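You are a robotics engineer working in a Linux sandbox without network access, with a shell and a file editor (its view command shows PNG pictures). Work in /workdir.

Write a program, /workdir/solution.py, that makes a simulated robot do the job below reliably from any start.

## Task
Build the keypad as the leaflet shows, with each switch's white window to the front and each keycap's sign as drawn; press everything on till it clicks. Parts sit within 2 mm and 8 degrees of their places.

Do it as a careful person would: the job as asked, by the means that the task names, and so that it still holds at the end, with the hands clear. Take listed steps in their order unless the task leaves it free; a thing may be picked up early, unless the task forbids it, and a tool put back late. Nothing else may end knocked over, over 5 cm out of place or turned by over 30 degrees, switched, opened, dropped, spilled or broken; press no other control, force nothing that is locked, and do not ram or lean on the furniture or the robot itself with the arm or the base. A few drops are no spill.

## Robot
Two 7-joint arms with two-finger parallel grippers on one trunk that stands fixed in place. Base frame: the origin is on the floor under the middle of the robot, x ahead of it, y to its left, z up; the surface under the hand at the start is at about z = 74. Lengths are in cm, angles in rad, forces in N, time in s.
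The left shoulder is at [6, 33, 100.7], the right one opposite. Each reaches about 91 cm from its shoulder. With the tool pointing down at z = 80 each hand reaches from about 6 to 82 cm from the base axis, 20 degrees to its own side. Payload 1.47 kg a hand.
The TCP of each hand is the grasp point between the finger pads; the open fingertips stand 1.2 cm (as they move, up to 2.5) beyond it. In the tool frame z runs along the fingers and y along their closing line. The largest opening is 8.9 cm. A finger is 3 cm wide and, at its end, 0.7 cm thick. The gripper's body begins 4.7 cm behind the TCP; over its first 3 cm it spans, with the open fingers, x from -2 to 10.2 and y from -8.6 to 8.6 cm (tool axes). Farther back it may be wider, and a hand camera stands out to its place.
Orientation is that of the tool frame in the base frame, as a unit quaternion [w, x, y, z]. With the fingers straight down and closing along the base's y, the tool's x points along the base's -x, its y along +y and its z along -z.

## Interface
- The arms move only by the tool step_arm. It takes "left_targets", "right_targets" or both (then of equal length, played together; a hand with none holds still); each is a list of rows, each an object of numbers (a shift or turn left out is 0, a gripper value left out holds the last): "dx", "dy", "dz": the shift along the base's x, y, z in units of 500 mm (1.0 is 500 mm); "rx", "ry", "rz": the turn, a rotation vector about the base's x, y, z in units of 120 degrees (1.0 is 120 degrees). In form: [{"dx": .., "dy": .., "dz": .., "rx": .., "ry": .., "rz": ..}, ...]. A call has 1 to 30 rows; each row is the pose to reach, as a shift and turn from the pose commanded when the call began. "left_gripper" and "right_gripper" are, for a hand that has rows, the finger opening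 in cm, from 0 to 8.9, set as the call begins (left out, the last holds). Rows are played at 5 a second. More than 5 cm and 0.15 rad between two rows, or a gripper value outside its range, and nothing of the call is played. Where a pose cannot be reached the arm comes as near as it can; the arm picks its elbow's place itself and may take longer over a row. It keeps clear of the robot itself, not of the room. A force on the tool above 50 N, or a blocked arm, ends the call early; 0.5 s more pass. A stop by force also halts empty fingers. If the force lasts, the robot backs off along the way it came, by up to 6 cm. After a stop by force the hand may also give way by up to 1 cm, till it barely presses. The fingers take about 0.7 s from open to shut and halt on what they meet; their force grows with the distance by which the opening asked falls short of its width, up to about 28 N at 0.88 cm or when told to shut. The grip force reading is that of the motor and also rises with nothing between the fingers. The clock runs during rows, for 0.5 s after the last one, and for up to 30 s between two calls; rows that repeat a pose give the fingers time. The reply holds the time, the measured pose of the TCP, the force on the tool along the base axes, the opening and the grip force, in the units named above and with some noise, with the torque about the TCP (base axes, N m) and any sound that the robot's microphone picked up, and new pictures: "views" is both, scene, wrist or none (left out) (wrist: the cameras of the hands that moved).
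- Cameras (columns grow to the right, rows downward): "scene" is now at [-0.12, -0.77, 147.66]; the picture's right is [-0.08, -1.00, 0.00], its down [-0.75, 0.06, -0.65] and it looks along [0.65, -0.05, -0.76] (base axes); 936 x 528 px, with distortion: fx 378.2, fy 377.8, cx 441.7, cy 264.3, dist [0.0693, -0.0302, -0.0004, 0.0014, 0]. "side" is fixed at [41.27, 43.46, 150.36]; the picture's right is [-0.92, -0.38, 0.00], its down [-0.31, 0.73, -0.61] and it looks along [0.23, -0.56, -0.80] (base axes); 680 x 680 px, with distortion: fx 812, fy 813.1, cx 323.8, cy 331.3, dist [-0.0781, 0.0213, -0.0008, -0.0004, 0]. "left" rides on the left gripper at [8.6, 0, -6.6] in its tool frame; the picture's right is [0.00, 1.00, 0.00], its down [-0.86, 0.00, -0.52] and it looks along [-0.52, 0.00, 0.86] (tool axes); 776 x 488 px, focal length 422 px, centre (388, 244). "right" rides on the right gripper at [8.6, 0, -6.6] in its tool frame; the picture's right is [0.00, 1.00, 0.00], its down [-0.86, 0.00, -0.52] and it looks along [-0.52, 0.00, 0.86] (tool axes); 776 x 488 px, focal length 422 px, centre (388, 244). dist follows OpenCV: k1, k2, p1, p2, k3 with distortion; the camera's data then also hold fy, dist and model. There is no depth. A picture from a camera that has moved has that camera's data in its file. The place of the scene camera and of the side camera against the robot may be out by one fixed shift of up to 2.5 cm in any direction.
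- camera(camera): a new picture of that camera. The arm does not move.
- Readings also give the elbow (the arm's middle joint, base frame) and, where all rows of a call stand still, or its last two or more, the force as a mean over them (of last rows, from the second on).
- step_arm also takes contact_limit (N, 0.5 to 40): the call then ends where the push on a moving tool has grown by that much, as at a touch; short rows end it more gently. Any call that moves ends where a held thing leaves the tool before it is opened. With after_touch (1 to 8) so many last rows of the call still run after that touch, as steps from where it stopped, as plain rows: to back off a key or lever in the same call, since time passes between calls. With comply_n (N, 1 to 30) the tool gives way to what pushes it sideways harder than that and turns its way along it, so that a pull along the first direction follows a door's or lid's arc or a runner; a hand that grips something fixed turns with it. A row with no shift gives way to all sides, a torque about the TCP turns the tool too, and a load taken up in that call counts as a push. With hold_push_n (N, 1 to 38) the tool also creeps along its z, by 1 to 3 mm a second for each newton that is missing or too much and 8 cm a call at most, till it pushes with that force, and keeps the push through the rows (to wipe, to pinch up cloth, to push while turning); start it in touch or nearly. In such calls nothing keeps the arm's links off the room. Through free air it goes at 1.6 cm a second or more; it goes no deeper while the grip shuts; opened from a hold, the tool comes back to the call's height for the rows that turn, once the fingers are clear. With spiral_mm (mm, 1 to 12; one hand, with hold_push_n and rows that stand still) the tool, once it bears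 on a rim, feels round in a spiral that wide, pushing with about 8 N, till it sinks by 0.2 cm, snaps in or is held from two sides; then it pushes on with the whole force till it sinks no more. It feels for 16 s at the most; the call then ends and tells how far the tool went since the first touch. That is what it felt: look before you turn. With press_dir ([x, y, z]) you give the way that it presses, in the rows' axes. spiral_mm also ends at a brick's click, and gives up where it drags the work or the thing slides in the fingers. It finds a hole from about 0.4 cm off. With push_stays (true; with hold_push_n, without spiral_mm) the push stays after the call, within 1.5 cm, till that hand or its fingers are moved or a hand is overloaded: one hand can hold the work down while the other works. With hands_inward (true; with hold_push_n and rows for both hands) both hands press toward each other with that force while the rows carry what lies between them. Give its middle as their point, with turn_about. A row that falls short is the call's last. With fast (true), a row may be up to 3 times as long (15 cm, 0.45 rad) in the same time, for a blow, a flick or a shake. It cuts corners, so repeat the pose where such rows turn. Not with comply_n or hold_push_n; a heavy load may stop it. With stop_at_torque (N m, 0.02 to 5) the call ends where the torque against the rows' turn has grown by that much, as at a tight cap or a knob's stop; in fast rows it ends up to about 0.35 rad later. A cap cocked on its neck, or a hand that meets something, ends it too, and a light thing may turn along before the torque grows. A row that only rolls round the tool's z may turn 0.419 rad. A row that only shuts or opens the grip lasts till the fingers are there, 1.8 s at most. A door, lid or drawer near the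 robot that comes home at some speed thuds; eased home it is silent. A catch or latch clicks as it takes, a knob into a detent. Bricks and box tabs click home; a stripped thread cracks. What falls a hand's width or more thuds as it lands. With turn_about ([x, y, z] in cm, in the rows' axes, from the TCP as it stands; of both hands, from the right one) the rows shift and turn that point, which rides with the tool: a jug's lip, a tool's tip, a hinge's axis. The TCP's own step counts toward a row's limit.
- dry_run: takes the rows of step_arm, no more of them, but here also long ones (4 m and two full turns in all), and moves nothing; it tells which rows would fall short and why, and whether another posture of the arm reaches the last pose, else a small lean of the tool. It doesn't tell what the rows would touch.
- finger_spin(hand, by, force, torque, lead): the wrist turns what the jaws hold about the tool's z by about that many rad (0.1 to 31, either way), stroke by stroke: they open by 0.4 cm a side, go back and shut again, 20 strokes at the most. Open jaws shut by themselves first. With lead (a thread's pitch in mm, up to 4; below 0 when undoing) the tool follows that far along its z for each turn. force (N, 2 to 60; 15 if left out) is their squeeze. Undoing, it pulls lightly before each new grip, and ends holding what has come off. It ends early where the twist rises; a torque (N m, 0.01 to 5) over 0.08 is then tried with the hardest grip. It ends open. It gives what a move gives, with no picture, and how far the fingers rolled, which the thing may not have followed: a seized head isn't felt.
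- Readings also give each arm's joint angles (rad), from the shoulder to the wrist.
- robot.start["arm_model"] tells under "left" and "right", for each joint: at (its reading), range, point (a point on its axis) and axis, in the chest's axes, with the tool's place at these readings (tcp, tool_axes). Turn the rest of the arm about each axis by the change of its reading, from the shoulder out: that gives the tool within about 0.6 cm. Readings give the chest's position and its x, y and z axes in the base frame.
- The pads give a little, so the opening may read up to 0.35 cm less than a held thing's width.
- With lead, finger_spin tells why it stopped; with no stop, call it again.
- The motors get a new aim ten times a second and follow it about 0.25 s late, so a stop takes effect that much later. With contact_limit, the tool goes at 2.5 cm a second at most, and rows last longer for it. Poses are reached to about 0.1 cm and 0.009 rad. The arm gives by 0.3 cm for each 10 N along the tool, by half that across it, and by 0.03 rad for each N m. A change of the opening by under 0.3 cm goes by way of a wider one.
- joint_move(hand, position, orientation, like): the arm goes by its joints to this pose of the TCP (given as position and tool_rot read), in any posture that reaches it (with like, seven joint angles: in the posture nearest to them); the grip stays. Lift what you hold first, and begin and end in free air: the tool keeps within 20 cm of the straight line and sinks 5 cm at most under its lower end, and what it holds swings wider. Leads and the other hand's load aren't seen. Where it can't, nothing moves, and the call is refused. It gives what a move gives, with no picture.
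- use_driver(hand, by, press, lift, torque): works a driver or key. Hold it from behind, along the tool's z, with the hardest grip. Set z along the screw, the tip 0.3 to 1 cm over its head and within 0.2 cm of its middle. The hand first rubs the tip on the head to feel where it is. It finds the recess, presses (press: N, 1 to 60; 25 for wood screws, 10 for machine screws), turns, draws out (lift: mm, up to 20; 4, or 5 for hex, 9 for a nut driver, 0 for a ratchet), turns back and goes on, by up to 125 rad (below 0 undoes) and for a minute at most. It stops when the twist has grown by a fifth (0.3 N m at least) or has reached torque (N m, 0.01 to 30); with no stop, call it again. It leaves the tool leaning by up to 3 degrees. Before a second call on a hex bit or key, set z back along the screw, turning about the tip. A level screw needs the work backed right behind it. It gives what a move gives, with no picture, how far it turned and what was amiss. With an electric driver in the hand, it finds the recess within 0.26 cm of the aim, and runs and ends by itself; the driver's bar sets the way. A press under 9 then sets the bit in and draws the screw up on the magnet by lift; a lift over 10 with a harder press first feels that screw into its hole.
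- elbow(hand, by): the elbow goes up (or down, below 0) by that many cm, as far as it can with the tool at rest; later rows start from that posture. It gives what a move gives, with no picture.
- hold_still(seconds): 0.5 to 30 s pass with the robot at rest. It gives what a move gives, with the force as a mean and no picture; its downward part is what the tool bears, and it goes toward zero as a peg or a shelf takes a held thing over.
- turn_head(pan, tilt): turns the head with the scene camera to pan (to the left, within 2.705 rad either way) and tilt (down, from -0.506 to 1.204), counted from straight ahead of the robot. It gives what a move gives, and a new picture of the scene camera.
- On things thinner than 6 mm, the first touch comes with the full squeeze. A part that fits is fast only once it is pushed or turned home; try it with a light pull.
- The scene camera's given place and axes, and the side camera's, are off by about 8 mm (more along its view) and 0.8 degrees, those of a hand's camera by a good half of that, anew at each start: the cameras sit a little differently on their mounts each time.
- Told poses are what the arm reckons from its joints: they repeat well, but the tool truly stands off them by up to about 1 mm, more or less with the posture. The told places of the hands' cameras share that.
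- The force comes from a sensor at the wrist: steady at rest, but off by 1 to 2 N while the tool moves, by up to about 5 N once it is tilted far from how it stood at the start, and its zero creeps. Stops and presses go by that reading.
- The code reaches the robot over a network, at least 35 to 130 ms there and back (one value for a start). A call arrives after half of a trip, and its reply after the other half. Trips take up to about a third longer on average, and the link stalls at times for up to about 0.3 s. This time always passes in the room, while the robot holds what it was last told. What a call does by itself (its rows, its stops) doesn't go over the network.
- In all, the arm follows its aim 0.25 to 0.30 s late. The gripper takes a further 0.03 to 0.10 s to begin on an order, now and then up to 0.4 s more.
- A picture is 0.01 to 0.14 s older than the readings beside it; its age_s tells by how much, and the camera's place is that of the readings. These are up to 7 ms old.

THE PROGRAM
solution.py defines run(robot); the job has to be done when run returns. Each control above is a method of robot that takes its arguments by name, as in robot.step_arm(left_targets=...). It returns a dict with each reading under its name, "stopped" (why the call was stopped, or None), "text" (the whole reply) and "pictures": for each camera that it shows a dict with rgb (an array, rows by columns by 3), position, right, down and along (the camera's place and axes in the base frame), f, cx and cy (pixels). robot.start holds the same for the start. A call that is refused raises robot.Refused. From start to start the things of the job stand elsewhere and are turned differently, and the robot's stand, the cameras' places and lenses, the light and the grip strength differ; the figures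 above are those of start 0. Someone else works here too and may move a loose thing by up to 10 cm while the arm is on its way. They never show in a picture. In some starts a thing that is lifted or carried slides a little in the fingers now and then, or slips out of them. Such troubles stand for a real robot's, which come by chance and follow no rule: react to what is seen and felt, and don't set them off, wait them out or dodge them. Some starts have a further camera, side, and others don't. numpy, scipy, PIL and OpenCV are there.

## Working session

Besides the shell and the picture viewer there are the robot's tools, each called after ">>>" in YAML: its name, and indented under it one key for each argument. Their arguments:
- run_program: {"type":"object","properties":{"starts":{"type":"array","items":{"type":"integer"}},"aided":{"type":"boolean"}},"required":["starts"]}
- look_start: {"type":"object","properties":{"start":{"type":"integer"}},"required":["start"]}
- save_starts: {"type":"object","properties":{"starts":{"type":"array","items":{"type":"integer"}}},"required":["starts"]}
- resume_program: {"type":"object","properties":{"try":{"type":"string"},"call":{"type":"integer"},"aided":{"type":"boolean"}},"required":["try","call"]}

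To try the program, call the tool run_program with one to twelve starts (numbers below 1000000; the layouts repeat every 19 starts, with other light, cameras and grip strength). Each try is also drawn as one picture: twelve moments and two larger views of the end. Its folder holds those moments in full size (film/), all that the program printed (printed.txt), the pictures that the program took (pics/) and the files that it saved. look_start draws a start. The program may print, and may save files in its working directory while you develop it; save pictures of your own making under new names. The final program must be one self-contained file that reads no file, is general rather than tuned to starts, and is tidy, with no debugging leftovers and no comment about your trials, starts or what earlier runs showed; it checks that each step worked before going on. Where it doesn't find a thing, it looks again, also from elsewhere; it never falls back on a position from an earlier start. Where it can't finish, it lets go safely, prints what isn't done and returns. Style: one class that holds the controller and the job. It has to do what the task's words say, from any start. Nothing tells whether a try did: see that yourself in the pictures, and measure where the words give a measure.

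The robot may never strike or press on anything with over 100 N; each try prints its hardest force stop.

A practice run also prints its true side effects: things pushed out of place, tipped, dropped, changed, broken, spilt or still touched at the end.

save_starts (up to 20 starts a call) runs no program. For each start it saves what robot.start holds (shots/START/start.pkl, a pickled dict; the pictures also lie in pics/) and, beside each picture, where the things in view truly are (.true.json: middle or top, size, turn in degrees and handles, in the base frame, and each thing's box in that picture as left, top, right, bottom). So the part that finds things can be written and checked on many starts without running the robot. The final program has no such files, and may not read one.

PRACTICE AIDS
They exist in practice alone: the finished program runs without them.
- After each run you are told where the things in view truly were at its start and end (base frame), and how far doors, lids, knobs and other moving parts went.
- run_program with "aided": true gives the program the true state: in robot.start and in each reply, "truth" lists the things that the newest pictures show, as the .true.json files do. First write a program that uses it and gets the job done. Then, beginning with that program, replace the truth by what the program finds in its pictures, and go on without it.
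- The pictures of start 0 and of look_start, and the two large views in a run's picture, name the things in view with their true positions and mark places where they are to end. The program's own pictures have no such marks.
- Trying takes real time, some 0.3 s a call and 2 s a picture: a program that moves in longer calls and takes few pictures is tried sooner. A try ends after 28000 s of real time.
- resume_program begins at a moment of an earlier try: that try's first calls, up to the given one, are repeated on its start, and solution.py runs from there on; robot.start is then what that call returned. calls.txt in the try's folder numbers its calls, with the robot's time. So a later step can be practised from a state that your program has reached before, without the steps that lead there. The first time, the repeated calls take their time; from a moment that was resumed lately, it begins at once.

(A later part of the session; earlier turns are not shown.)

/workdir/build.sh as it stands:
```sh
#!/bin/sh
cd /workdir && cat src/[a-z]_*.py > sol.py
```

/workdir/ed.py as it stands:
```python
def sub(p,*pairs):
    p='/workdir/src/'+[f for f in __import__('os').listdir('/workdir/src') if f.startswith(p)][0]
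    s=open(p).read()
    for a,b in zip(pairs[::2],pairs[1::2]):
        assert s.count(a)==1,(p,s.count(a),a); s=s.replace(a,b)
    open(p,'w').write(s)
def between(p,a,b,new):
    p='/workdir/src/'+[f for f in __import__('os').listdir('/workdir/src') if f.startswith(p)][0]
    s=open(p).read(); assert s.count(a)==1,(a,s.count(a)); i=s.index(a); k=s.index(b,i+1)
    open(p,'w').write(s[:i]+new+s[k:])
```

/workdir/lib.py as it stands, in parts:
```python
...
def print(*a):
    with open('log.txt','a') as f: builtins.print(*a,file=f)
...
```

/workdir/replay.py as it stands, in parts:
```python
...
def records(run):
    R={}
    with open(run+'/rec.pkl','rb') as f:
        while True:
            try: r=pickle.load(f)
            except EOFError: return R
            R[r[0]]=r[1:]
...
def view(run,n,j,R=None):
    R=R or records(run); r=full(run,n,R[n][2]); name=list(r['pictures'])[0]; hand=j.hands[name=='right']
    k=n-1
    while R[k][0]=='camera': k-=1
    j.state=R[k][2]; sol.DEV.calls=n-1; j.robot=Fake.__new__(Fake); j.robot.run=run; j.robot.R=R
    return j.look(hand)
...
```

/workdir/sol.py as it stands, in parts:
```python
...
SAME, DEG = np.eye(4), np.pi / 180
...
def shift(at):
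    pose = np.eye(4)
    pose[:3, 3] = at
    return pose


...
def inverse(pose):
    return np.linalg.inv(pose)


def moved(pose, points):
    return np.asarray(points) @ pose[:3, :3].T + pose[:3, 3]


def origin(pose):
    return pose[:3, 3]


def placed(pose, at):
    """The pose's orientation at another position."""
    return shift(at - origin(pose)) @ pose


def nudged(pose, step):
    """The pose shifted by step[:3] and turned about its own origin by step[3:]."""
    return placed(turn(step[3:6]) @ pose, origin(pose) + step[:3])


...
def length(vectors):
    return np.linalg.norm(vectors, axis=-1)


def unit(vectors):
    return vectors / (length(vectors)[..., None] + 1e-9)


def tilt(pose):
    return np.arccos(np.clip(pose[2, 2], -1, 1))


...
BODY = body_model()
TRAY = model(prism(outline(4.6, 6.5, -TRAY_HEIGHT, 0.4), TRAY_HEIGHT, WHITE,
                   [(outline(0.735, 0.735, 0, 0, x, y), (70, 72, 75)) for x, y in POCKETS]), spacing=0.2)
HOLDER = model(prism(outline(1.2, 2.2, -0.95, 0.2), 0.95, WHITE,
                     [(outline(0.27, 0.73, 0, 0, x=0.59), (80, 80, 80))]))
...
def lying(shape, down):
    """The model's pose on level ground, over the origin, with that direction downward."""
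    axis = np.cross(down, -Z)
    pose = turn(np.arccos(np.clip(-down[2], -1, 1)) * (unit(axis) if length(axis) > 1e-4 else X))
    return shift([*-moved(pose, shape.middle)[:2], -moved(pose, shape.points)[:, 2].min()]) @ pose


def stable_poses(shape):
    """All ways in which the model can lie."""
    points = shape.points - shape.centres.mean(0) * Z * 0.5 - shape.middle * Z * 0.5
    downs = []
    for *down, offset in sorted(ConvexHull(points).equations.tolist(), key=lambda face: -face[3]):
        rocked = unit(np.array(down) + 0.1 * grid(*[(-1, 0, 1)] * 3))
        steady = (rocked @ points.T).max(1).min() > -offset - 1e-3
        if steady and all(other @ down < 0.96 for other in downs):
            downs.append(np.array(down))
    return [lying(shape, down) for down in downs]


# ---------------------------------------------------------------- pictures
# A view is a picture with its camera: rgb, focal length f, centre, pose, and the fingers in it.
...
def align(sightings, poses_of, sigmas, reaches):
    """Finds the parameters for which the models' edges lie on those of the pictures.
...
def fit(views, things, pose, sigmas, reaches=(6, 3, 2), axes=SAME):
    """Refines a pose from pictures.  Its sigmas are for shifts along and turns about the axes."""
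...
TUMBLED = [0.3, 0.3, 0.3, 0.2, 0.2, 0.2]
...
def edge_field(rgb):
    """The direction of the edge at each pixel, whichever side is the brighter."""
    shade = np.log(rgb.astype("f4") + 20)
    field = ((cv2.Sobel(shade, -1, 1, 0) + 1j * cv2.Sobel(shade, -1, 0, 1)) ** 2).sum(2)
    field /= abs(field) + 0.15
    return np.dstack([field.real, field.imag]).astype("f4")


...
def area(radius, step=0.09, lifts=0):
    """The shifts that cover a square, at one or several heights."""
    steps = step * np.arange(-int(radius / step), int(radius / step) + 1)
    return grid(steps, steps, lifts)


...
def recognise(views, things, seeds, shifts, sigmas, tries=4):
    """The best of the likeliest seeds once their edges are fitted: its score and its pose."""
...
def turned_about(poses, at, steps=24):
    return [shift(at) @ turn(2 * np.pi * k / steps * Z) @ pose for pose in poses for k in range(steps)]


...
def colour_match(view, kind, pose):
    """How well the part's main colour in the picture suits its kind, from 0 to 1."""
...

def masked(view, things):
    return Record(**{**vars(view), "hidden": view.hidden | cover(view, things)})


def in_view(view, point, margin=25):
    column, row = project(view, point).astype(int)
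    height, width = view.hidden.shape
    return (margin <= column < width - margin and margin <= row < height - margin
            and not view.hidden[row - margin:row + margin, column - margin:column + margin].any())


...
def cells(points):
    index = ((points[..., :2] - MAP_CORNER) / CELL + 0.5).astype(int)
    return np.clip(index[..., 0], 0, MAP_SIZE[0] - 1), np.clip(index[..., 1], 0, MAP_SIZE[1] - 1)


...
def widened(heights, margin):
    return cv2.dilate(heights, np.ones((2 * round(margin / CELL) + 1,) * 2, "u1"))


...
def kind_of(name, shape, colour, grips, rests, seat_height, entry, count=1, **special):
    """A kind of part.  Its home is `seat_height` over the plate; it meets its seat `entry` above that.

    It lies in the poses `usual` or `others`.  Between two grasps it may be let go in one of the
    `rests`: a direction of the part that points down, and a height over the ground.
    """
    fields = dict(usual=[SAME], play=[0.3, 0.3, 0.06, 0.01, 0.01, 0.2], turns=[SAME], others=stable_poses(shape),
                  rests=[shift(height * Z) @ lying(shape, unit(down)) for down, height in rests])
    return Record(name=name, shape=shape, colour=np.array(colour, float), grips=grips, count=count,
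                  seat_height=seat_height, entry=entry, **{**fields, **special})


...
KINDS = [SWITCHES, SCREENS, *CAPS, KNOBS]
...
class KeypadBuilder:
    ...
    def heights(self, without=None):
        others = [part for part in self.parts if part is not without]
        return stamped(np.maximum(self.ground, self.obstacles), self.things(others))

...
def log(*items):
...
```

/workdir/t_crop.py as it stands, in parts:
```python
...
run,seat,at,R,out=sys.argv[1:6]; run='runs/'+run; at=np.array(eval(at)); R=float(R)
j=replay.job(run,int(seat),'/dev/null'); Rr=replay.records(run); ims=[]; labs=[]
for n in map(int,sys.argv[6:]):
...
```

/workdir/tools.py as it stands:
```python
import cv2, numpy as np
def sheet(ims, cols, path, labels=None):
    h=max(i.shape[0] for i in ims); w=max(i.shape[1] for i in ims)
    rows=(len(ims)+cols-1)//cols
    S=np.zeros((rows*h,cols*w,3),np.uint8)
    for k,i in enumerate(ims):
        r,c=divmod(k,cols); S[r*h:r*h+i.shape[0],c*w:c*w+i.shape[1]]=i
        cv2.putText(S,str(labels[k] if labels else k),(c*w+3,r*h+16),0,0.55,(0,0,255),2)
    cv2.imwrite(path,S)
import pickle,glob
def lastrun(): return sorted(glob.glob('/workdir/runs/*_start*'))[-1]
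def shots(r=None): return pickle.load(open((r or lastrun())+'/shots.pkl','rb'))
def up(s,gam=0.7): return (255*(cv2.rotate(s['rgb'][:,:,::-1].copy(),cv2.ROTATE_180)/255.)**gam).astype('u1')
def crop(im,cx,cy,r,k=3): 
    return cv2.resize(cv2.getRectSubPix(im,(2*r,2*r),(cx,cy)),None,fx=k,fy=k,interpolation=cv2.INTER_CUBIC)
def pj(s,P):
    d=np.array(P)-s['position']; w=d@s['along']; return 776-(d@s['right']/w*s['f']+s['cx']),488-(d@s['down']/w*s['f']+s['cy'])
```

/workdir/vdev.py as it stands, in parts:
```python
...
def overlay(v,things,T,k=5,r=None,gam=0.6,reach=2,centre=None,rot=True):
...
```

```bash
cd /workdir && cat > t_cases.py <<'EOF'
"""collects multi-view cases of tumbled parts -> cases.pkl"""
import sys,replay,pickle,numpy as np,cv2
from sol import *
import sol
K=lambda n:[k for k,x in enumerate(KINDS) if x.name.startswith(n)][0]
C=[('013_start6',7,'switch',(57.78,2.43,75.5),140,480),('013_start6',7,'switch',(71.8,9.39,75.44),56,197),
('013_start6',11,'purple',(68,-10.3,75.6),549,1000),('013_start6',15,'orange',(60.4,.3,77.9),2149,2300),
('013_start8',11,'purple',(59.9,-2.4,77.6),511,700),('013_start8',7,'switch',(61.48,15.2,76.7),56,204),('013_start8',8,'screen',(64.7,-6.1,77),385,390),
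('013_start4',10,'purple',(61.6,-10.3,75.6),350,396),('013_start4',10,'purple',(61.5,-1.45,77.3),291,335),('013_start4',10,'purple',(50.9,-12.55,75.3),410,443),('013_start4',10,'purple',(50.7,-12.6,75.6),457,469),
('013_start4',7,'switch',(58.74,14.2,76.36),55,173),('013_start4',8,'screen',(63.3,-1.3,77.5),240,248),
('013_start1',5,'switch',(37.8,4.78,74.78),144,210),('013_start1',7,'switch',(63.5,9.85,75.47),56,323),('013_start1',10,'purple',(58.7,2.8,77),513,530),('013_start1',10,'purple',(58.6,2.1,77),598,626),
('013_start1',8,'screen',(62.4,10.98,75.3),411,415),('013_start1',8,'screen',(68.16,10.9,75.3),421,432),('013_start1',8,'screen',(70.36,6.76,75.5),1,404),('013_start4',8,'screen',(50.5,12.7,75.5),1,233),('013_start6',8,'screen',(54.8,6.2,75.5),1,492),('013_start8',8,'screen',(68.35,-13.5,75.5),1,377),
('013_start1',1,'switch',(57.85,11.12,75.46),56,140),
('013_start6',7,'switch',(66.9,20.7,75.7),270,480),('013_start6',7,'switch',(60.9,.58,76.4),270,480),('013_start1',17,'knob',(74.5,10.6,75.4),1,823),('013_start1',17,'knob',(46,-17.6,74.7),1,851)]
out=[]
for run,seat,name,at,a,b in C:
    run='runs/'+run; j=replay.job(run,seat,'/dev/null'); R=replay.records(run); at=np.array(at); vs=[]
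    for n in range(a,b+1):
        if R[n][0]=='camera':
            p=list(R[n][2]['pictures'].values())[0]; d=at-p['position']
            if length(d)<42 and unit(d)@p['along']>.72:
                v=replay.view(run,n,j,R)
                if in_view(v,at,25) and all(length(origin(v.pose)-origin(o.pose))>2 for o in vs): v.n=n; v.d=length(d); v.hand=None; v.rgb=None; v.gain=j.hands['right' in R[n][2]['pictures']].gain; vs.append(v)
    vs=sorted(vs,key=lambda v:v.d)[:9]
    parts=[p for p in j.parts if not (p.kind is KINDS[K(name)] and (not p.seated))]
    keep=j.parts; j.parts=parts; room=j.heights()
    out.append(Record(run=run,kind=K(name),at=at,views=vs,room=room,parts=[(KINDS.index(p.kind) if 0 else [k for k,x in enumerate(KINDS) if x is p.kind][0],p.pose) for p in parts],fix=[([k for k,x in enumerate((BODY,TRAY,HOLDER)) if x is f.shape][0],f.pose) for f in j.fixtures],ground=j.ground))
    print(len(out)-1,run,name,at,[(v.n,int(v.d)) for v in vs])
pickle.dump(out,open('cases.pkl','wb'))
EOF
OMP_NUM_THREADS=1 python t_cases.py; ls -la cases.pkl
```

```text
0 runs/013_start6 switch [57.78  2.43 75.5 ] [(362, 14), (165, 14), (246, 15), (257, 20), (141, 23), (169, 24), (291, 24), (284, 24), (143, 24)]
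1 runs/013_start6 switch [71.8   9.39 75.44] [(59, 13), (197, 17), (76, 17), (181, 26), (187, 26), (57, 28), (141, 30), (143, 30), (195, 30)]
2 runs/013_start6 purple [ 68.  -10.3  75.6] [(591, 13), (870, 13), (594, 23), (637, 23), (680, 23), (873, 23), (564, 24), (567, 24), (551, 24)]
3 runs/013_start6 orange [60.4  0.3 77.9] [(2152, 20), (2154, 22), (2250, 23), (2178, 23), (2157, 25), (2186, 26), (2160, 26), (2162, 29), (2254, 35)]
4 runs/013_start8 purple [59.9 -2.4 77.6] [(525, 20), (513, 22), (539, 24), (515, 24), (549, 25), (517, 28), (520, 28), (547, 29), (523, 32)]
5 runs/013_start8 switch [61.48 15.2  76.7 ] [(160, 12), (100, 15), (83, 16), (179, 17), (117, 17), (64, 19), (123, 22), (58, 23), (147, 26)]
6 runs/013_start8 screen [64.7 -6.1 77. ] [(387, 22)]
7 runs/013_start4 purple [ 61.6 -10.3  75.6] [(377, 13), (395, 14), (374, 15), (390, 16), (387, 16), (380, 23), (393, 23), (351, 29), (364, 38)]
8 runs/013_start4 purple [61.5  -1.45 77.3 ] [(295, 17), (302, 19), (293, 22)]
9 runs/013_start4 purple [ 50.9  -12.55  75.3 ] [(412, 15), (442, 16), (414, 16), (417, 24), (419, 28), (432, 35), (434, 35)]
10 runs/013_start4 purple [ 50.7 -12.6  75.6] [(463, 14), (460, 14)]
11 runs/013_start4 switch [58.74 14.2  76.36] [(130, 13), (173, 14), (57, 22), (146, 23), (144, 24), (142, 25)]
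12 runs/013_start4 screen [63.3 -1.3 77.5] [(245, 14), (247, 15), (243, 21)]
13 runs/013_start1 switch [37.8   4.78 74.78] [(200, 14), (208, 14), (197, 14), (210, 15), (204, 15), (156, 25), (178, 31), (172, 34)]
14 runs/013_start1 switch [63.5   9.85 75.47] [(86, 12), (274, 14), (138, 14), (323, 16), (121, 17), (186, 18), (292, 18), (241, 23), (178, 25)]
15 runs/013_start1 purple [58.7  2.8 77. ] [(530, 19), (528, 21), (516, 22), (518, 24), (524, 27), (521, 28), (526, 32)]
16 runs/013_start1 purple [58.6  2.1 77. ] [(601, 19), (626, 19), (604, 26), (608, 37), (617, 38), (610, 39), (619, 41)]
17 runs/013_start1 screen [62.4  10.98 75.3 ] [(415, 17), (413, 25)]
18 runs/013_start1 screen [68.16 10.9  75.3 ] [(432, 15), (425, 15), (423, 19), (430, 24)]
19 runs/013_start1 screen [70.36  6.76 75.5 ] [(342, 13), (403, 14), (31, 15), (37, 17), (94, 19), (323, 20), (331, 20), (110, 20), (127, 22)]
20 runs/013_start4 screen [50.5 12.7 75.5] [(113, 13), (197, 13), (30, 13), (232, 16), (47, 17), (179, 17), (130, 19), (77, 19), (59, 21)]
21 runs/013_start6 screen [54.8  6.2 75.5] [(119, 11), (362, 12), (165, 13), (76, 13), (152, 14), (212, 15), (490, 16), (37, 17), (223, 17)]
22 runs/013_start8 screen [ 68.35 -13.5   75.5 ] [(376, 14), (23, 22), (365, 24), (37, 25), (28, 28), (307, 33), (293, 38), (16, 40), (12, 40)]
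23 runs/013_start1 switch [57.85 11.12 75.46] [(138, 13), (86, 13), (121, 20), (58, 24), (70, 24), (66, 26), (60, 27), (84, 30)]
24 runs/013_start6 switch [66.9 20.7 75.7] [(293, 14), (299, 14), (296, 23), (303, 23), (330, 28), (387, 29), (391, 30), (440, 31), (286, 33)]
25 runs/013_start6 switch [60.9   0.58 76.4 ] [(440, 21), (360, 23), (291, 24), (286, 24), (284, 25), (405, 25), (335, 25), (384, 26), (387, 27)]
26 runs/013_start1 knob [74.5 10.6 75.4] [(822, 14), (331, 22), (323, 23), (94, 24), (430, 24), (110, 25), (28, 25), (178, 29), (76, 30)]
27 runs/013_start1 knob [ 46.  -17.6  74.7] [(683, 14), (693, 15), (761, 18), (729, 18), (711, 19), (489, 21), (745, 22), (805, 24), (63, 26)]
-rw-r--r-- 1 agent agent 507828266 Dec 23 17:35 cases.pkl
```

```bash
cd /workdir && python - <<'EOF'
import pickle
C=pickle.load(open('cases.pkl','rb'))
import os; os.makedirs('cases',exist_ok=True)
for k,c in enumerate(C): pickle.dump(c,open('cases/%02d.pkl'%k,'wb'))
os.remove('cases.pkl')
from ed import *
sub('d','def masked(view, things):','''def pose_near(views, kind, at, room):
    """The score and pose of a part that lies near a point in any way, from views all round it."""
    shape = kind.shape
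    shifts = area(1.8, lifts=np.arange(-2, 2.6, 0.15))
    spots = at + shifts
    free = (spots[:, 2] > room[cells(spots)]) & (spots[:, 2] < widened(room, 1.2)[cells(spots)] + 0.4 + 0.6 * shape.radius)
    poses = [shift(-moved(pose, shape.middle)) @ pose for pose in kind.any_way]
    score, pose = recognise(views, [(shape, SAME)], turned_about(poses, at, 16), shifts[free], TUMBLED, 12)
    return score * np.median([colour_match(view, kind, pose) for view in views]), pose


def masked(view, things):''')
sub('b','def stable_poses(shape):','''def all_round(count):
    """Directions that are evenly spread over the sphere."""
    z, angle = np.linspace(-1, 1, count), 2.4 * np.arange(count)
    return np.c_[np.sqrt(1 - z ** 2)[:, None] * np.c_[np.cos(angle), np.sin(angle)], z]


def stable_poses(shape):''')
sub('e',"""                  rests=[shift(""","""                  any_way=stable_poses(shape) + [lying(shape, down) for down in all_round(72)],
                  rests=[shift(""")
EOF
./build.sh
cat > t_multi.py <<'EOF'
import sys,pickle,time,itertools,numpy as np,cv2,sol
from sol import *
from vdev import overlay
from tools import sheet
def load(k):
    c=pickle.load(open('cases/%02d.pkl'%k,'rb'))
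    for v in c.views: v.rgb=v.raw.astype('f4')*v.gain
    c.kind=KINDS[c.kind]; c.parts=[Record(kind=KINDS[a],pose=b) for a,b in c.parts]
    return c
def triples(c,n=2):
    vs=[v for v in c.views if v.d<30] or c.views; out=[]; used=set()
    for _ in range(n):
        best=max(itertools.combinations(range(len(vs)),min(3,len(vs))),key=lambda t:min([length(unit(origin(vs[a].pose)-c.at)-unit(origin(vs[b].pose)-c.at)) for a,b in itertools.combinations(t,2)]+[1])-.012*sum(vs[a].d for a in t)-.25*len(used&set(t)))
        if set(best)<=used: break
        used|=set(best); out.append([vs[a] for a in best])
    return out
if __name__=='__main__':
    ims=[];labs=[]; rng=np.random.default_rng(0)
    for k in eval(sys.argv[1]):
        c=load(k)
        for vs in triples(c):
            t=time.time(); s,p=pose_near(vs,c.kind,c.at+rng.uniform(-.7,.7,3),c.room)
            print(k,c.kind.name[:6],[v.n for v in vs],'%.2f'%s,moved(p,c.kind.shape.middle).round(2),'tilt %.0f'%(tilt(p)/DEG),p[:3,2].round(2),p[:3,0].round(2),'%.1fs'%(time.time()-t),flush=True)
            for v in (vs*3)[:3]: ims.append(cv2.resize(overlay(v,[(c.kind.shape,SAME)],p),(240,240),interpolation=cv2.INTER_AREA)); labs.append('%d %d %.2f'%(k,v.n,s))
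    sheet(ims,6,'v/'+sys.argv[2],labs)
EOF
(OMP_NUM_THREADS=1 python t_multi.py 'range(0,14)' a.png > v/a.txt &  OMP_NUM_THREADS=1 python t_multi.py 'range(14,28)' b.png > v/b.txt; wait); cat v/a.txt v/b.txt
```

```text
0 switch [362, 246, 143] 0.42 [57.72  2.42 75.26] tilt 115 [ 0.9   0.11 -0.43] [ 0.06 -0.99 -0.13] 15.7s
0 switch [165, 257, 169] 0.38 [57.72  1.89 76.52] tilt 115 [ 0.41 -0.81 -0.42] [ 0.68 -0.03  0.73] 13.1s
1 switch [59, 76, 187] 0.66 [71.81  9.32 75.51] tilt 101 [ 0.71 -0.68 -0.19] [-0.69 -0.72 -0.05] 12.4s
1 switch [197, 181, 57] 0.71 [71.94  9.33 75.31] tilt 101 [ 0.71 -0.67 -0.19] [-0.69 -0.72 -0.06] 14.2s
2 purple [591, 870, 567] 0.60 [ 67.53 -10.24  75.62] tilt 39 [ 0.49 -0.39  0.78] [ 0.63  0.78 -0.01] 11.4s
2 purple [680, 873, 564] 0.55 [ 67.6  -10.3   75.62] tilt 39 [ 0.49 -0.4   0.78] [0.63 0.78 0.01] 10.9s
3 orange [2178, 2186, 2160] 0.85 [60.39  0.26 78.01] tilt 11 [-0.15 -0.12  0.98] [ 0.99 -0.04  0.14] 11.4s
3 orange [2154, 2157, 2162] 0.89 [60.41  0.22 77.9 ] tilt 11 [-0.14 -0.12  0.98] [ 0.99 -0.04  0.14] 8.0s
4 purple [549, 517, 520] 0.73 [59.9  -2.42 77.63] tilt 3 [-0.03 -0.04  1.  ] [ 1.   -0.04  0.02] 7.2s
4 purple [525, 539, 547] 0.93 [59.88 -2.4  77.71] tilt 1 [0.   0.02 1.  ] [ 1.   -0.02 -0.  ] 7.9s
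5 switch [160, 83, 179] 0.54 [61.79 15.41 76.05] tilt 140 [-0.49  0.41 -0.77] [-0.21 -0.91 -0.35] 9.1s
5 switch [160, 64, 58] 0.57 [61.82 15.32 76.19] tilt 131 [-0.42  0.64 -0.65] [0.28 0.77 0.57] 8.1s
6 screen [387] 0.87 [64.67 -6.04 77.53] tilt 179 [-0.01  0.01 -1.  ] [ 0.93  0.36 -0.  ] 2.5s
7 purple [377, 374, 390] 0.25 [ 62.1  -10.34  75.74] tilt 112 [-0.13 -0.92 -0.37] [ 0.97 -0.2   0.16] 11.6s
7 purple [395, 374, 393] 0.57 [ 61.64 -10.69  75.6 ] tilt 85 [ 0.04 -1.    0.08] [0.03 0.08 1.  ] 11.8s
8 purple [295, 302, 293] 0.65 [61.5  -1.44 77.  ] tilt 178 [-0.03  0.   -1.  ] [-0.87 -0.49  0.03] 9.7s
9 purple [412, 414, 419] 0.72 [ 50.85 -12.57  75.33] tilt 180 [ 0.01 -0.   -1.  ] [ 0. -1.  0.] 8.4s
9 purple [412, 414, 417] 0.65 [ 50.85 -12.57  75.33] tilt 180 [ 0.01 -0.   -1.  ] [-0.01 -1.    0.  ] 9.1s
10 purple [463, 460] 0.82 [ 51.06 -12.6   75.69] tilt 92 [ 1.   -0.06 -0.04] [-0.04 -0.   -1.  ] 7.2s
11 switch [130, 173, 146] 0.66 [58.7  14.33 76.4 ] tilt 100 [-0.45  0.87 -0.18] [-0.88 -0.47 -0.02] 10.4s
11 switch [130, 57, 144] 0.73 [58.68 14.32 76.37] tilt 101 [-0.46  0.87 -0.19] [-0.88 -0.47 -0.02] 10.2s
12 screen [245, 247, 243] 0.66 [63.34 -1.38 77.34] tilt 26 [0.11 0.43 0.9 ] [ 0.95 -0.3   0.03] 11.3s
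13 switch [200, 208, 197] 0.59 [37.84  4.69 74.74] tilt 103 [-0.44 -0.87 -0.22] [ 0.89 -0.46  0.04] 12.2s
13 switch [208, 210, 204] 0.46 [37.98  4.55 74.6 ] tilt 102 [ 0.89  0.4  -0.22] [-0.45  0.84 -0.29] 10.4s
14 switch [274, 121, 186] 0.22 [63.01  9.2  76.04] tilt 127 [ 0.17  0.78 -0.6 ] [0.75 0.29 0.59] 17.6s
14 switch [86, 292, 241] 0.33 [63.58  9.49 75.36] tilt 97 [ 0.69 -0.72 -0.12] [-0.58 -0.44 -0.69] 12.8s
15 purple [528, 524, 521] 0.77 [58.77  2.75 77.44] tilt 38 [-0.62  0.05  0.78] [ 0.78 -0.04  0.62] 10.1s
15 purple [530, 516, 518] 0.94 [58.61  2.74 77.81] tilt 38 [-0.61  0.03  0.79] [ 0.79 -0.06  0.61] 10.2s
16 purple [601, 626, 604] 0.80 [58.63  2.08 77.21] tilt 28 [-0.47 -0.04  0.88] [0.88 0.08 0.47] 9.7s
17 screen [415, 413] 0.76 [62.42 10.93 75.64] tilt 179 [-0.01  0.02 -1.  ] [0.09 1.   0.02] 7.9s
18 screen [425, 423, 430] 0.88 [68.19 10.9  75.58] tilt 179 [-0.   -0.01 -1.  ] [ 0.01  1.   -0.01] 9.6s
18 screen [432, 423, 430] 0.80 [68.18 10.89 75.57] tilt 177 [ 0.    0.06 -1.  ] [0.01 1.   0.06] 9.9s
19 screen [342, 331, 127] 0.63 [70.42  6.79 75.24] tilt 25 [0.41 0.11 0.91] [-0.9  -0.14  0.42] 12.6s
19 screen [342, 323, 110] 0.78 [70.38  6.78 75.29] tilt 25 [0.41 0.09 0.91] [-0.88 -0.22  0.43] 12.3s
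20 screen [232, 179, 77] 0.83 [50.52 12.64 75.26] tilt 26 [ 0.19 -0.4   0.9 ] [-0.37  0.82  0.44] 10.4s
20 screen [113, 130, 59] 0.87 [50.54 12.65 75.22] tilt 25 [ 0.18 -0.39  0.9 ] [-0.38  0.82  0.43] 8.3s
21 screen [362, 152, 37] 0.71 [54.75  6.2  75.36] tilt 28 [-0.01  0.47  0.88] [ 0.04 -0.88  0.47] 7.6s
21 screen [119, 76, 212] 0.77 [54.8   6.26 75.33] tilt 25 [-0.02  0.43  0.9 ] [ 0.03 -0.9   0.43] 6.7s
22 screen [376, 23, 365] 0.80 [ 68.45 -13.52  75.33] tilt 25 [ 0.42 -0.02  0.91] [-0.91  0.05  0.42] 10.2s
22 screen [376, 23, 37] 0.76 [ 68.46 -13.51  75.36] tilt 25 [ 0.43 -0.02  0.9 ] [-0.9   0.05  0.43] 10.8s
23 switch [86, 121, 66] 0.69 [57.47 11.34 75.59] tilt 34 [ 0.55 -0.06  0.83] [ 0.83 -0.06 -0.56] 13.6s
23 switch [86, 121, 58] 0.65 [57.48 11.35 75.58] tilt 33 [ 0.54 -0.07  0.84] [ 0.84 -0.05 -0.55] 11.9s
24 switch [299, 296, 330] 0.41 [66.66 20.37 75.55] tilt 148 [ 0.18  0.5  -0.85] [-0.02 -0.86 -0.51] 11.2s
24 switch [293, 299, 330] 0.02 [66.72 20.25 75.72] tilt 53 [ 0.  -0.8  0.6] [-0.03  0.6   0.8 ] 16.0s
25 switch [291, 405, 387] 0.01 [60.94  0.55 76.27] tilt 75 [ 0.97 -0.02  0.26] [-0.02  0.99  0.17] 12.3s
25 switch [440, 360, 286] 0.60 [60.82  2.2  76.66] tilt 37 [0.06 0.6  0.8 ] [ 0.96 -0.24  0.11] 10.5s
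26 knob [822, 94, 430] 0.74 [74.4  10.59 75.49] tilt 0 [0.01 0.   1.  ] [ 0.36  0.93 -0.  ] 14.0s
26 knob [323, 430, 110] 0.73 [74.42 10.6  75.49] tilt 1 [ 0.02 -0.01  1.  ] [ 1.   -0.01 -0.02] 12.6s
27 knob [683, 729, 711] 0.52 [ 45.88 -17.58  74.72] tilt 2 [-0.01 -0.03  1.  ] [ 1.   -0.04  0.01] 15.3s
27 knob [693, 711, 745] 0.61 [ 45.9  -17.55  74.73] tilt 3 [ 0.03 -0.03  1.  ] [0.39 0.92 0.02] 14.1s
```

```bash
cd /workdir && python -c "
import cv2,numpy as np
a=cv2.imread('v/a.png'); b=cv2.imread('v/b.png')
R=lambda im,r:im[240*r:240*r+240]
cv2.imwrite('v/c.png',np.vstack([R(a,0),R(a,2),R(a,5),R(b,0),R(b,8),R(b,9),R(b,10)]))"
```

```text
(no output)
```

View /workdir/v/c.png

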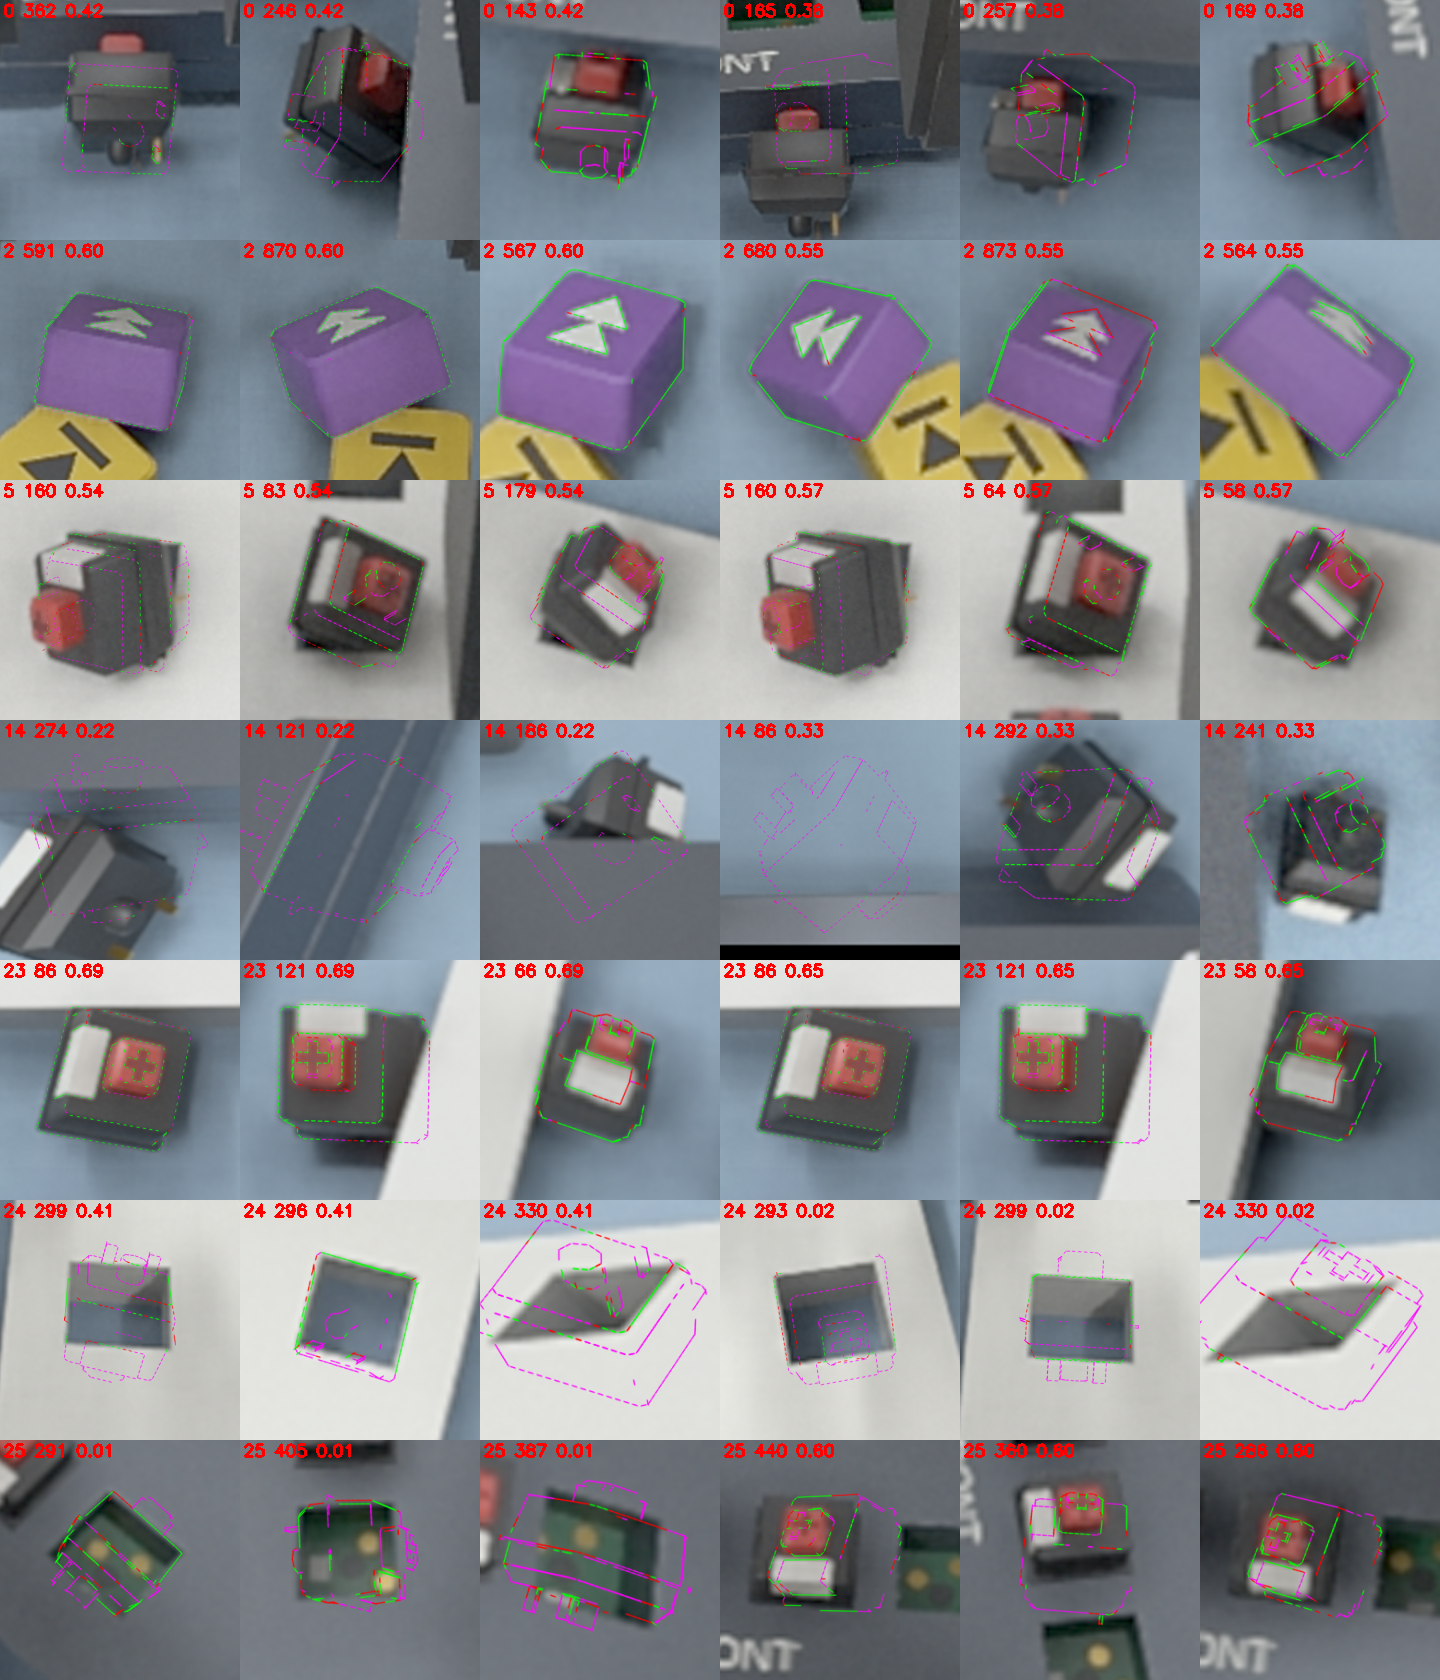

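```bash
cd /workdir && python - <<'EOF'
from ed import *
between('c','def fit(views, things','    return pose_of(x), np.mean','''def fit(views, things, pose, sigmas, reaches=(6, 3, 2), axes=SAME):
    """Refines a pose from pictures.  Its sigmas are for shifts along and turns about the axes."""
    cameras = [inverse(view.pose) for view in views]

    def pose_of(x):
        return nudged(pose, (x[:6].reshape(2, 3) @ axes[:3, :3].T).ravel())

    def poses_of(x):
        slack = x[6:].reshape(-1, 3)
        return [camera @ shift(off) @ pose_of(x) for camera, off in zip(cameras, [*slack, -slack.sum(0)])]

    x, shares = align([(view, things) for view in views], poses_of, [*sigmas, *[0.05] * 3 * (len(views) - 1)], reaches)
''')
EOF
./build.sh
cat > t_feat.py <<'EOF'
import sys,pickle,time,numpy as np,cv2,sol
from sol import *
from t_multi import load,triples
from vdev import overlay
from tools import sheet
def feat(g):
    def f(rgb):
        s=np.log(rgb+20.0); m=s.mean(-1,keepdims=True); return (m+g*(s-m)).astype('f4')
    return f
ncc=lambda a,b:cv2.matchTemplate(a,b,cv2.TM_CCOEFF_NORMED)
def mk(name):
    cache={}
    def lm(rgb,t,shape):
        key=id(rgb)
        if key not in cache: cache[key]=(rgb,feat(G[name])(rgb),edge_field(rgb))
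        _,F,E=cache[key]
        if name=='rgb': return ncc(rgb,t)
        a=ncc(F,feat(G[name])(t))
        if name.endswith('e'):
            e=edge_field(t); a=.6*a+.4*cv2.matchTemplate(E,e,cv2.TM_CCORR)/(1e-6+.8*length(e).sum())
        return a
    return lm
G=dict(rgb=1,g2=2,g3=3,g5=5,g3e=3)
if __name__=='__main__':
  ims=[];labs=[]
  for k in eval(sys.argv[1]):
    c=load(k)
    if k==14: c.views=[v for v in c.views if v.n>143]
    for vs in triples(c):
        for name in sys.argv[3].split(','):
            sol.likeness_map=mk(name)
            t=time.time(); s,p=pose_near(vs,c.kind,c.at+.3,c.room)
            print(k,name,[v.n for v in vs],'%.2f'%s,moved(p,c.kind.shape.middle).round(2),'tilt %.0f'%(tilt(p)/DEG),p[:3,2].round(2),p[:3,0].round(2),'%.1fs'%(time.time()-t),flush=True)
EOF
(OMP_NUM_THREADS=1 python t_feat.py '[0,5,13]' a.png rgb,g3,g5,g3e > v/a.txt &  OMP_NUM_THREADS=1 python t_feat.py '[14,7,24]' b.png rgb,g3,g5,g3e > v/b.txt; wait); cat v/a.txt v/b.txt
```

```text
0 rgb [362, 246, 143] 0.40 [57.67  2.43 75.15] tilt 174 [-0.03 -0.09 -1.  ] [ 1.   -0.03 -0.02] 17.5s
0 g3 [362, 246, 143] 0.53 [57.84  2.4  75.64] tilt 39 [ 0.63 -0.06  0.78] [-0.77  0.07  0.63] 16.2s
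0 g5 [362, 246, 143] 0.65 [57.68  2.46 75.61] tilt 53 [ 0.8  -0.06  0.6 ] [-0.05 -1.   -0.04] 18.0s
0 g3e [362, 246, 143] 0.61 [57.68  2.41 75.63] tilt 53 [ 0.8  -0.01  0.6 ] [-0.04 -1.    0.04] 32.0s
0 rgb [165, 257, 169] 0.37 [57.96  1.85 76.  ] tilt 134 [ 0.22 -0.68 -0.7 ] [0.97 0.08 0.23] 16.7s
0 g3 [165, 257, 169] 0.45 [57.84  2.27 75.72] tilt 22 [0.36 0.12 0.93] [ 0.85 -0.45 -0.27] 17.1s
0 g5 [165, 257, 169] 0.70 [57.74  2.45 75.54] tilt 44 [ 0.7  -0.04  0.72] [-0.08 -1.    0.02] 20.0s
0 g3e [165, 257, 169] 0.67 [57.72  2.46 75.47] tilt 51 [ 0.78 -0.03  0.63] [-0.05 -1.    0.01] 21.5s
5 rgb [160, 83, 179] 0.55 [61.79 15.35 76.07] tilt 145 [-0.56  0.12 -0.82] [ 0.04 -0.98 -0.17] 7.7s
5 g3 [160, 83, 179] 0.84 [61.81 15.33 76.21] tilt 51 [ 0.5  -0.6   0.62] [ 0.83  0.12 -0.55] 7.9s
5 g5 [160, 83, 179] 0.84 [61.81 15.33 76.21] tilt 51 [ 0.5  -0.6   0.62] [ 0.83  0.12 -0.55] 9.7s
5 g3e [160, 83, 179] 0.84 [61.81 15.33 76.21] tilt 51 [ 0.5  -0.6   0.62] [ 0.83  0.12 -0.55] 18.0s
5 rgb [160, 64, 58] 0.55 [61.85 15.41 75.99] tilt 165 [-0.2  -0.15 -0.97] [-0.97  0.15  0.18] 11.3s
5 g3 [160, 64, 58] 0.82 [61.81 15.33 76.22] tilt 51 [ 0.5  -0.6   0.63] [ 0.83  0.12 -0.55] 12.2s
5 g5 [160, 64, 58] 0.83 [61.81 15.33 76.22] tilt 51 [ 0.5  -0.6   0.62] [ 0.83  0.12 -0.55] 11.2s
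5 g3e [160, 64, 58] 0.82 [61.81 15.33 76.22] tilt 51 [ 0.5  -0.6   0.62] [ 0.83  0.12 -0.55] 17.3s
13 rgb [200, 208, 197] 0.54 [37.78  4.59 74.55] tilt 102 [-0.65 -0.73 -0.21] [ 0.75 -0.66 -0.03] 11.3s
13 g3 [200, 208, 197] 0.58 [37.8   4.7  74.74] tilt 106 [-0.35 -0.89 -0.28] [ 0.92 -0.39  0.08] 11.8s
13 g5 [200, 208, 197] 0.71 [37.81  4.7  74.72] tilt 102 [-0.48 -0.85 -0.21] [ 0.87 -0.49 -0.01] 11.1s
13 g3e [200, 208, 197] 0.64 [37.82  4.66 74.7 ] tilt 101 [-0.55 -0.81 -0.19] [ 0.83 -0.56 -0.01] 16.8s
13 rgb [208, 210, 204] 0.53 [37.85  4.64 74.69] tilt 112 [-0.22 -0.9  -0.38] [ 0.94 -0.3   0.17] 9.3s
13 g3 [208, 210, 204] 0.59 [37.87  4.64 74.67] tilt 103 [-0.51 -0.83 -0.22] [-0.09 -0.2   0.98] 9.3s
13 g5 [208, 210, 204] 0.65 [37.83  4.66 74.69] tilt 101 [-0.47 -0.86 -0.2 ] [ 0.88 -0.48  0.01] 7.7s
13 g3e [208, 210, 204] 0.61 [37.82  4.66 74.67] tilt 101 [-0.44 -0.88 -0.19] [-0.12 -0.15  0.98] 10.9s
14 rgb [323, 186, 292] 0.58 [63.6   9.78 75.47] tilt 98 [ 0.91 -0.39 -0.14] [-0.13  0.03 -0.99] 14.6s
14 g3 [323, 186, 292] 0.55 [63.6   9.78 75.47] tilt 98 [ 0.91 -0.39 -0.14] [-0.13  0.03 -0.99] 15.6s
14 g5 [323, 186, 292] 0.53 [63.6   9.78 75.47] tilt 98 [ 0.91 -0.39 -0.13] [-0.13  0.03 -0.99] 14.1s
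14 g3e [323, 186, 292] 0.54 [63.6   9.78 75.47] tilt 98 [ 0.91 -0.39 -0.14] [-0.13  0.03 -0.99] 24.3s
14 rgb [274, 241, 178] 0.65 [63.55  9.74 75.7 ] tilt 96 [ 0.9  -0.42 -0.1 ] [-0.09  0.04 -0.99] 15.9s
14 g3 [274, 241, 178] 0.65 [63.55  9.74 75.69] tilt 96 [ 0.9  -0.42 -0.1 ] [-0.09  0.04 -1.  ] 16.7s
14 g5 [274, 241, 178] 0.64 [63.55  9.74 75.69] tilt 96 [ 0.9  -0.42 -0.1 ] [-0.09  0.04 -1.  ] 18.2s
14 g3e [274, 241, 178] 0.64 [63.55  9.74 75.69] tilt 96 [ 0.9  -0.42 -0.1 ] [-0.09  0.04 -1.  ] 23.4s
7 rgb [377, 374, 390] 0.36 [ 61.69 -10.29  75.52] tilt 118 [-0.03 -0.88 -0.47] [-0.05 -0.47  0.88] 14.7s
7 g3 [377, 374, 390] 0.64 [ 61.65 -10.74  75.7 ] tilt 92 [-0.    1.   -0.04] [ 0.   -0.04 -1.  ] 12.3s
7 g5 [377, 374, 390] 0.70 [ 61.65 -10.74  75.7 ] tilt 92 [-0.    1.   -0.04] [ 0.   -0.04 -1.  ] 15.0s
7 g3e [377, 374, 390] 0.69 [ 61.65 -10.74  75.7 ] tilt 92 [-0.    1.   -0.04] [ 0.   -0.04 -1.  ] 27.3s
7 rgb [395, 374, 393] 0.58 [ 61.64 -10.73  75.64] tilt 89 [ 0.02 -1.    0.02] [0.01 0.03 1.  ] 15.5s
7 g3 [395, 374, 393] 0.76 [ 61.64 -10.73  75.7 ] tilt 92 [ 0.    1.   -0.03] [-0.   -0.03 -1.  ] 17.0s
7 g5 [395, 374, 393] 0.80 [ 61.64 -10.73  75.7 ] tilt 92 [ 0.    1.   -0.03] [-0.   -0.03 -1.  ] 16.4s
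7 g3e [395, 374, 393] 0.80 [ 61.64 -10.73  75.7 ] tilt 92 [ 0.    1.   -0.03] [-0.   -0.03 -1.  ] 26.4s
24 rgb [299, 296, 330] 0.39 [66.65 20.47 75.86] tilt 122 [-0.03  0.85 -0.53] [ 1.   -0.02 -0.09] 16.7s
24 g3 [299, 296, 330] 0.39 [66.61 20.52 75.7 ] tilt 139 [-0.05 -0.66 -0.75] [ 1.   -0.02 -0.05] 15.4s
24 g5 [299, 296, 330] 0.37 [66.61 20.52 75.7 ] tilt 139 [-0.05 -0.66 -0.75] [ 1.   -0.02 -0.05] 12.2s
24 g3e [299, 296, 330] 0.36 [66.65 20.49 76.01] tilt 128 [-0.04  0.78 -0.62] [ 1.   -0.01 -0.07] 13.8s
24 rgb [293, 299, 330] 0.39 [66.73 20.45 75.86] tilt 124 [-0.02  0.83 -0.56] [ 1.    0.03 -0.  ] 8.1s
24 g3 [293, 299, 330] 0.40 [66.73 20.46 75.88] tilt 123 [-0.02  0.83 -0.55] [ 1.    0.02 -0.  ] 8.3s
24 g5 [293, 299, 330] 0.36 [66.73 20.47 75.95] tilt 128 [ 0.01  0.79 -0.62] [-1.   -0.   -0.02] 9.0s
24 g3e [293, 299, 330] 0.38 [66.73 20.46 75.88] tilt 123 [-0.02  0.83 -0.55] [ 1.    0.02 -0.  ] 14.9s
```

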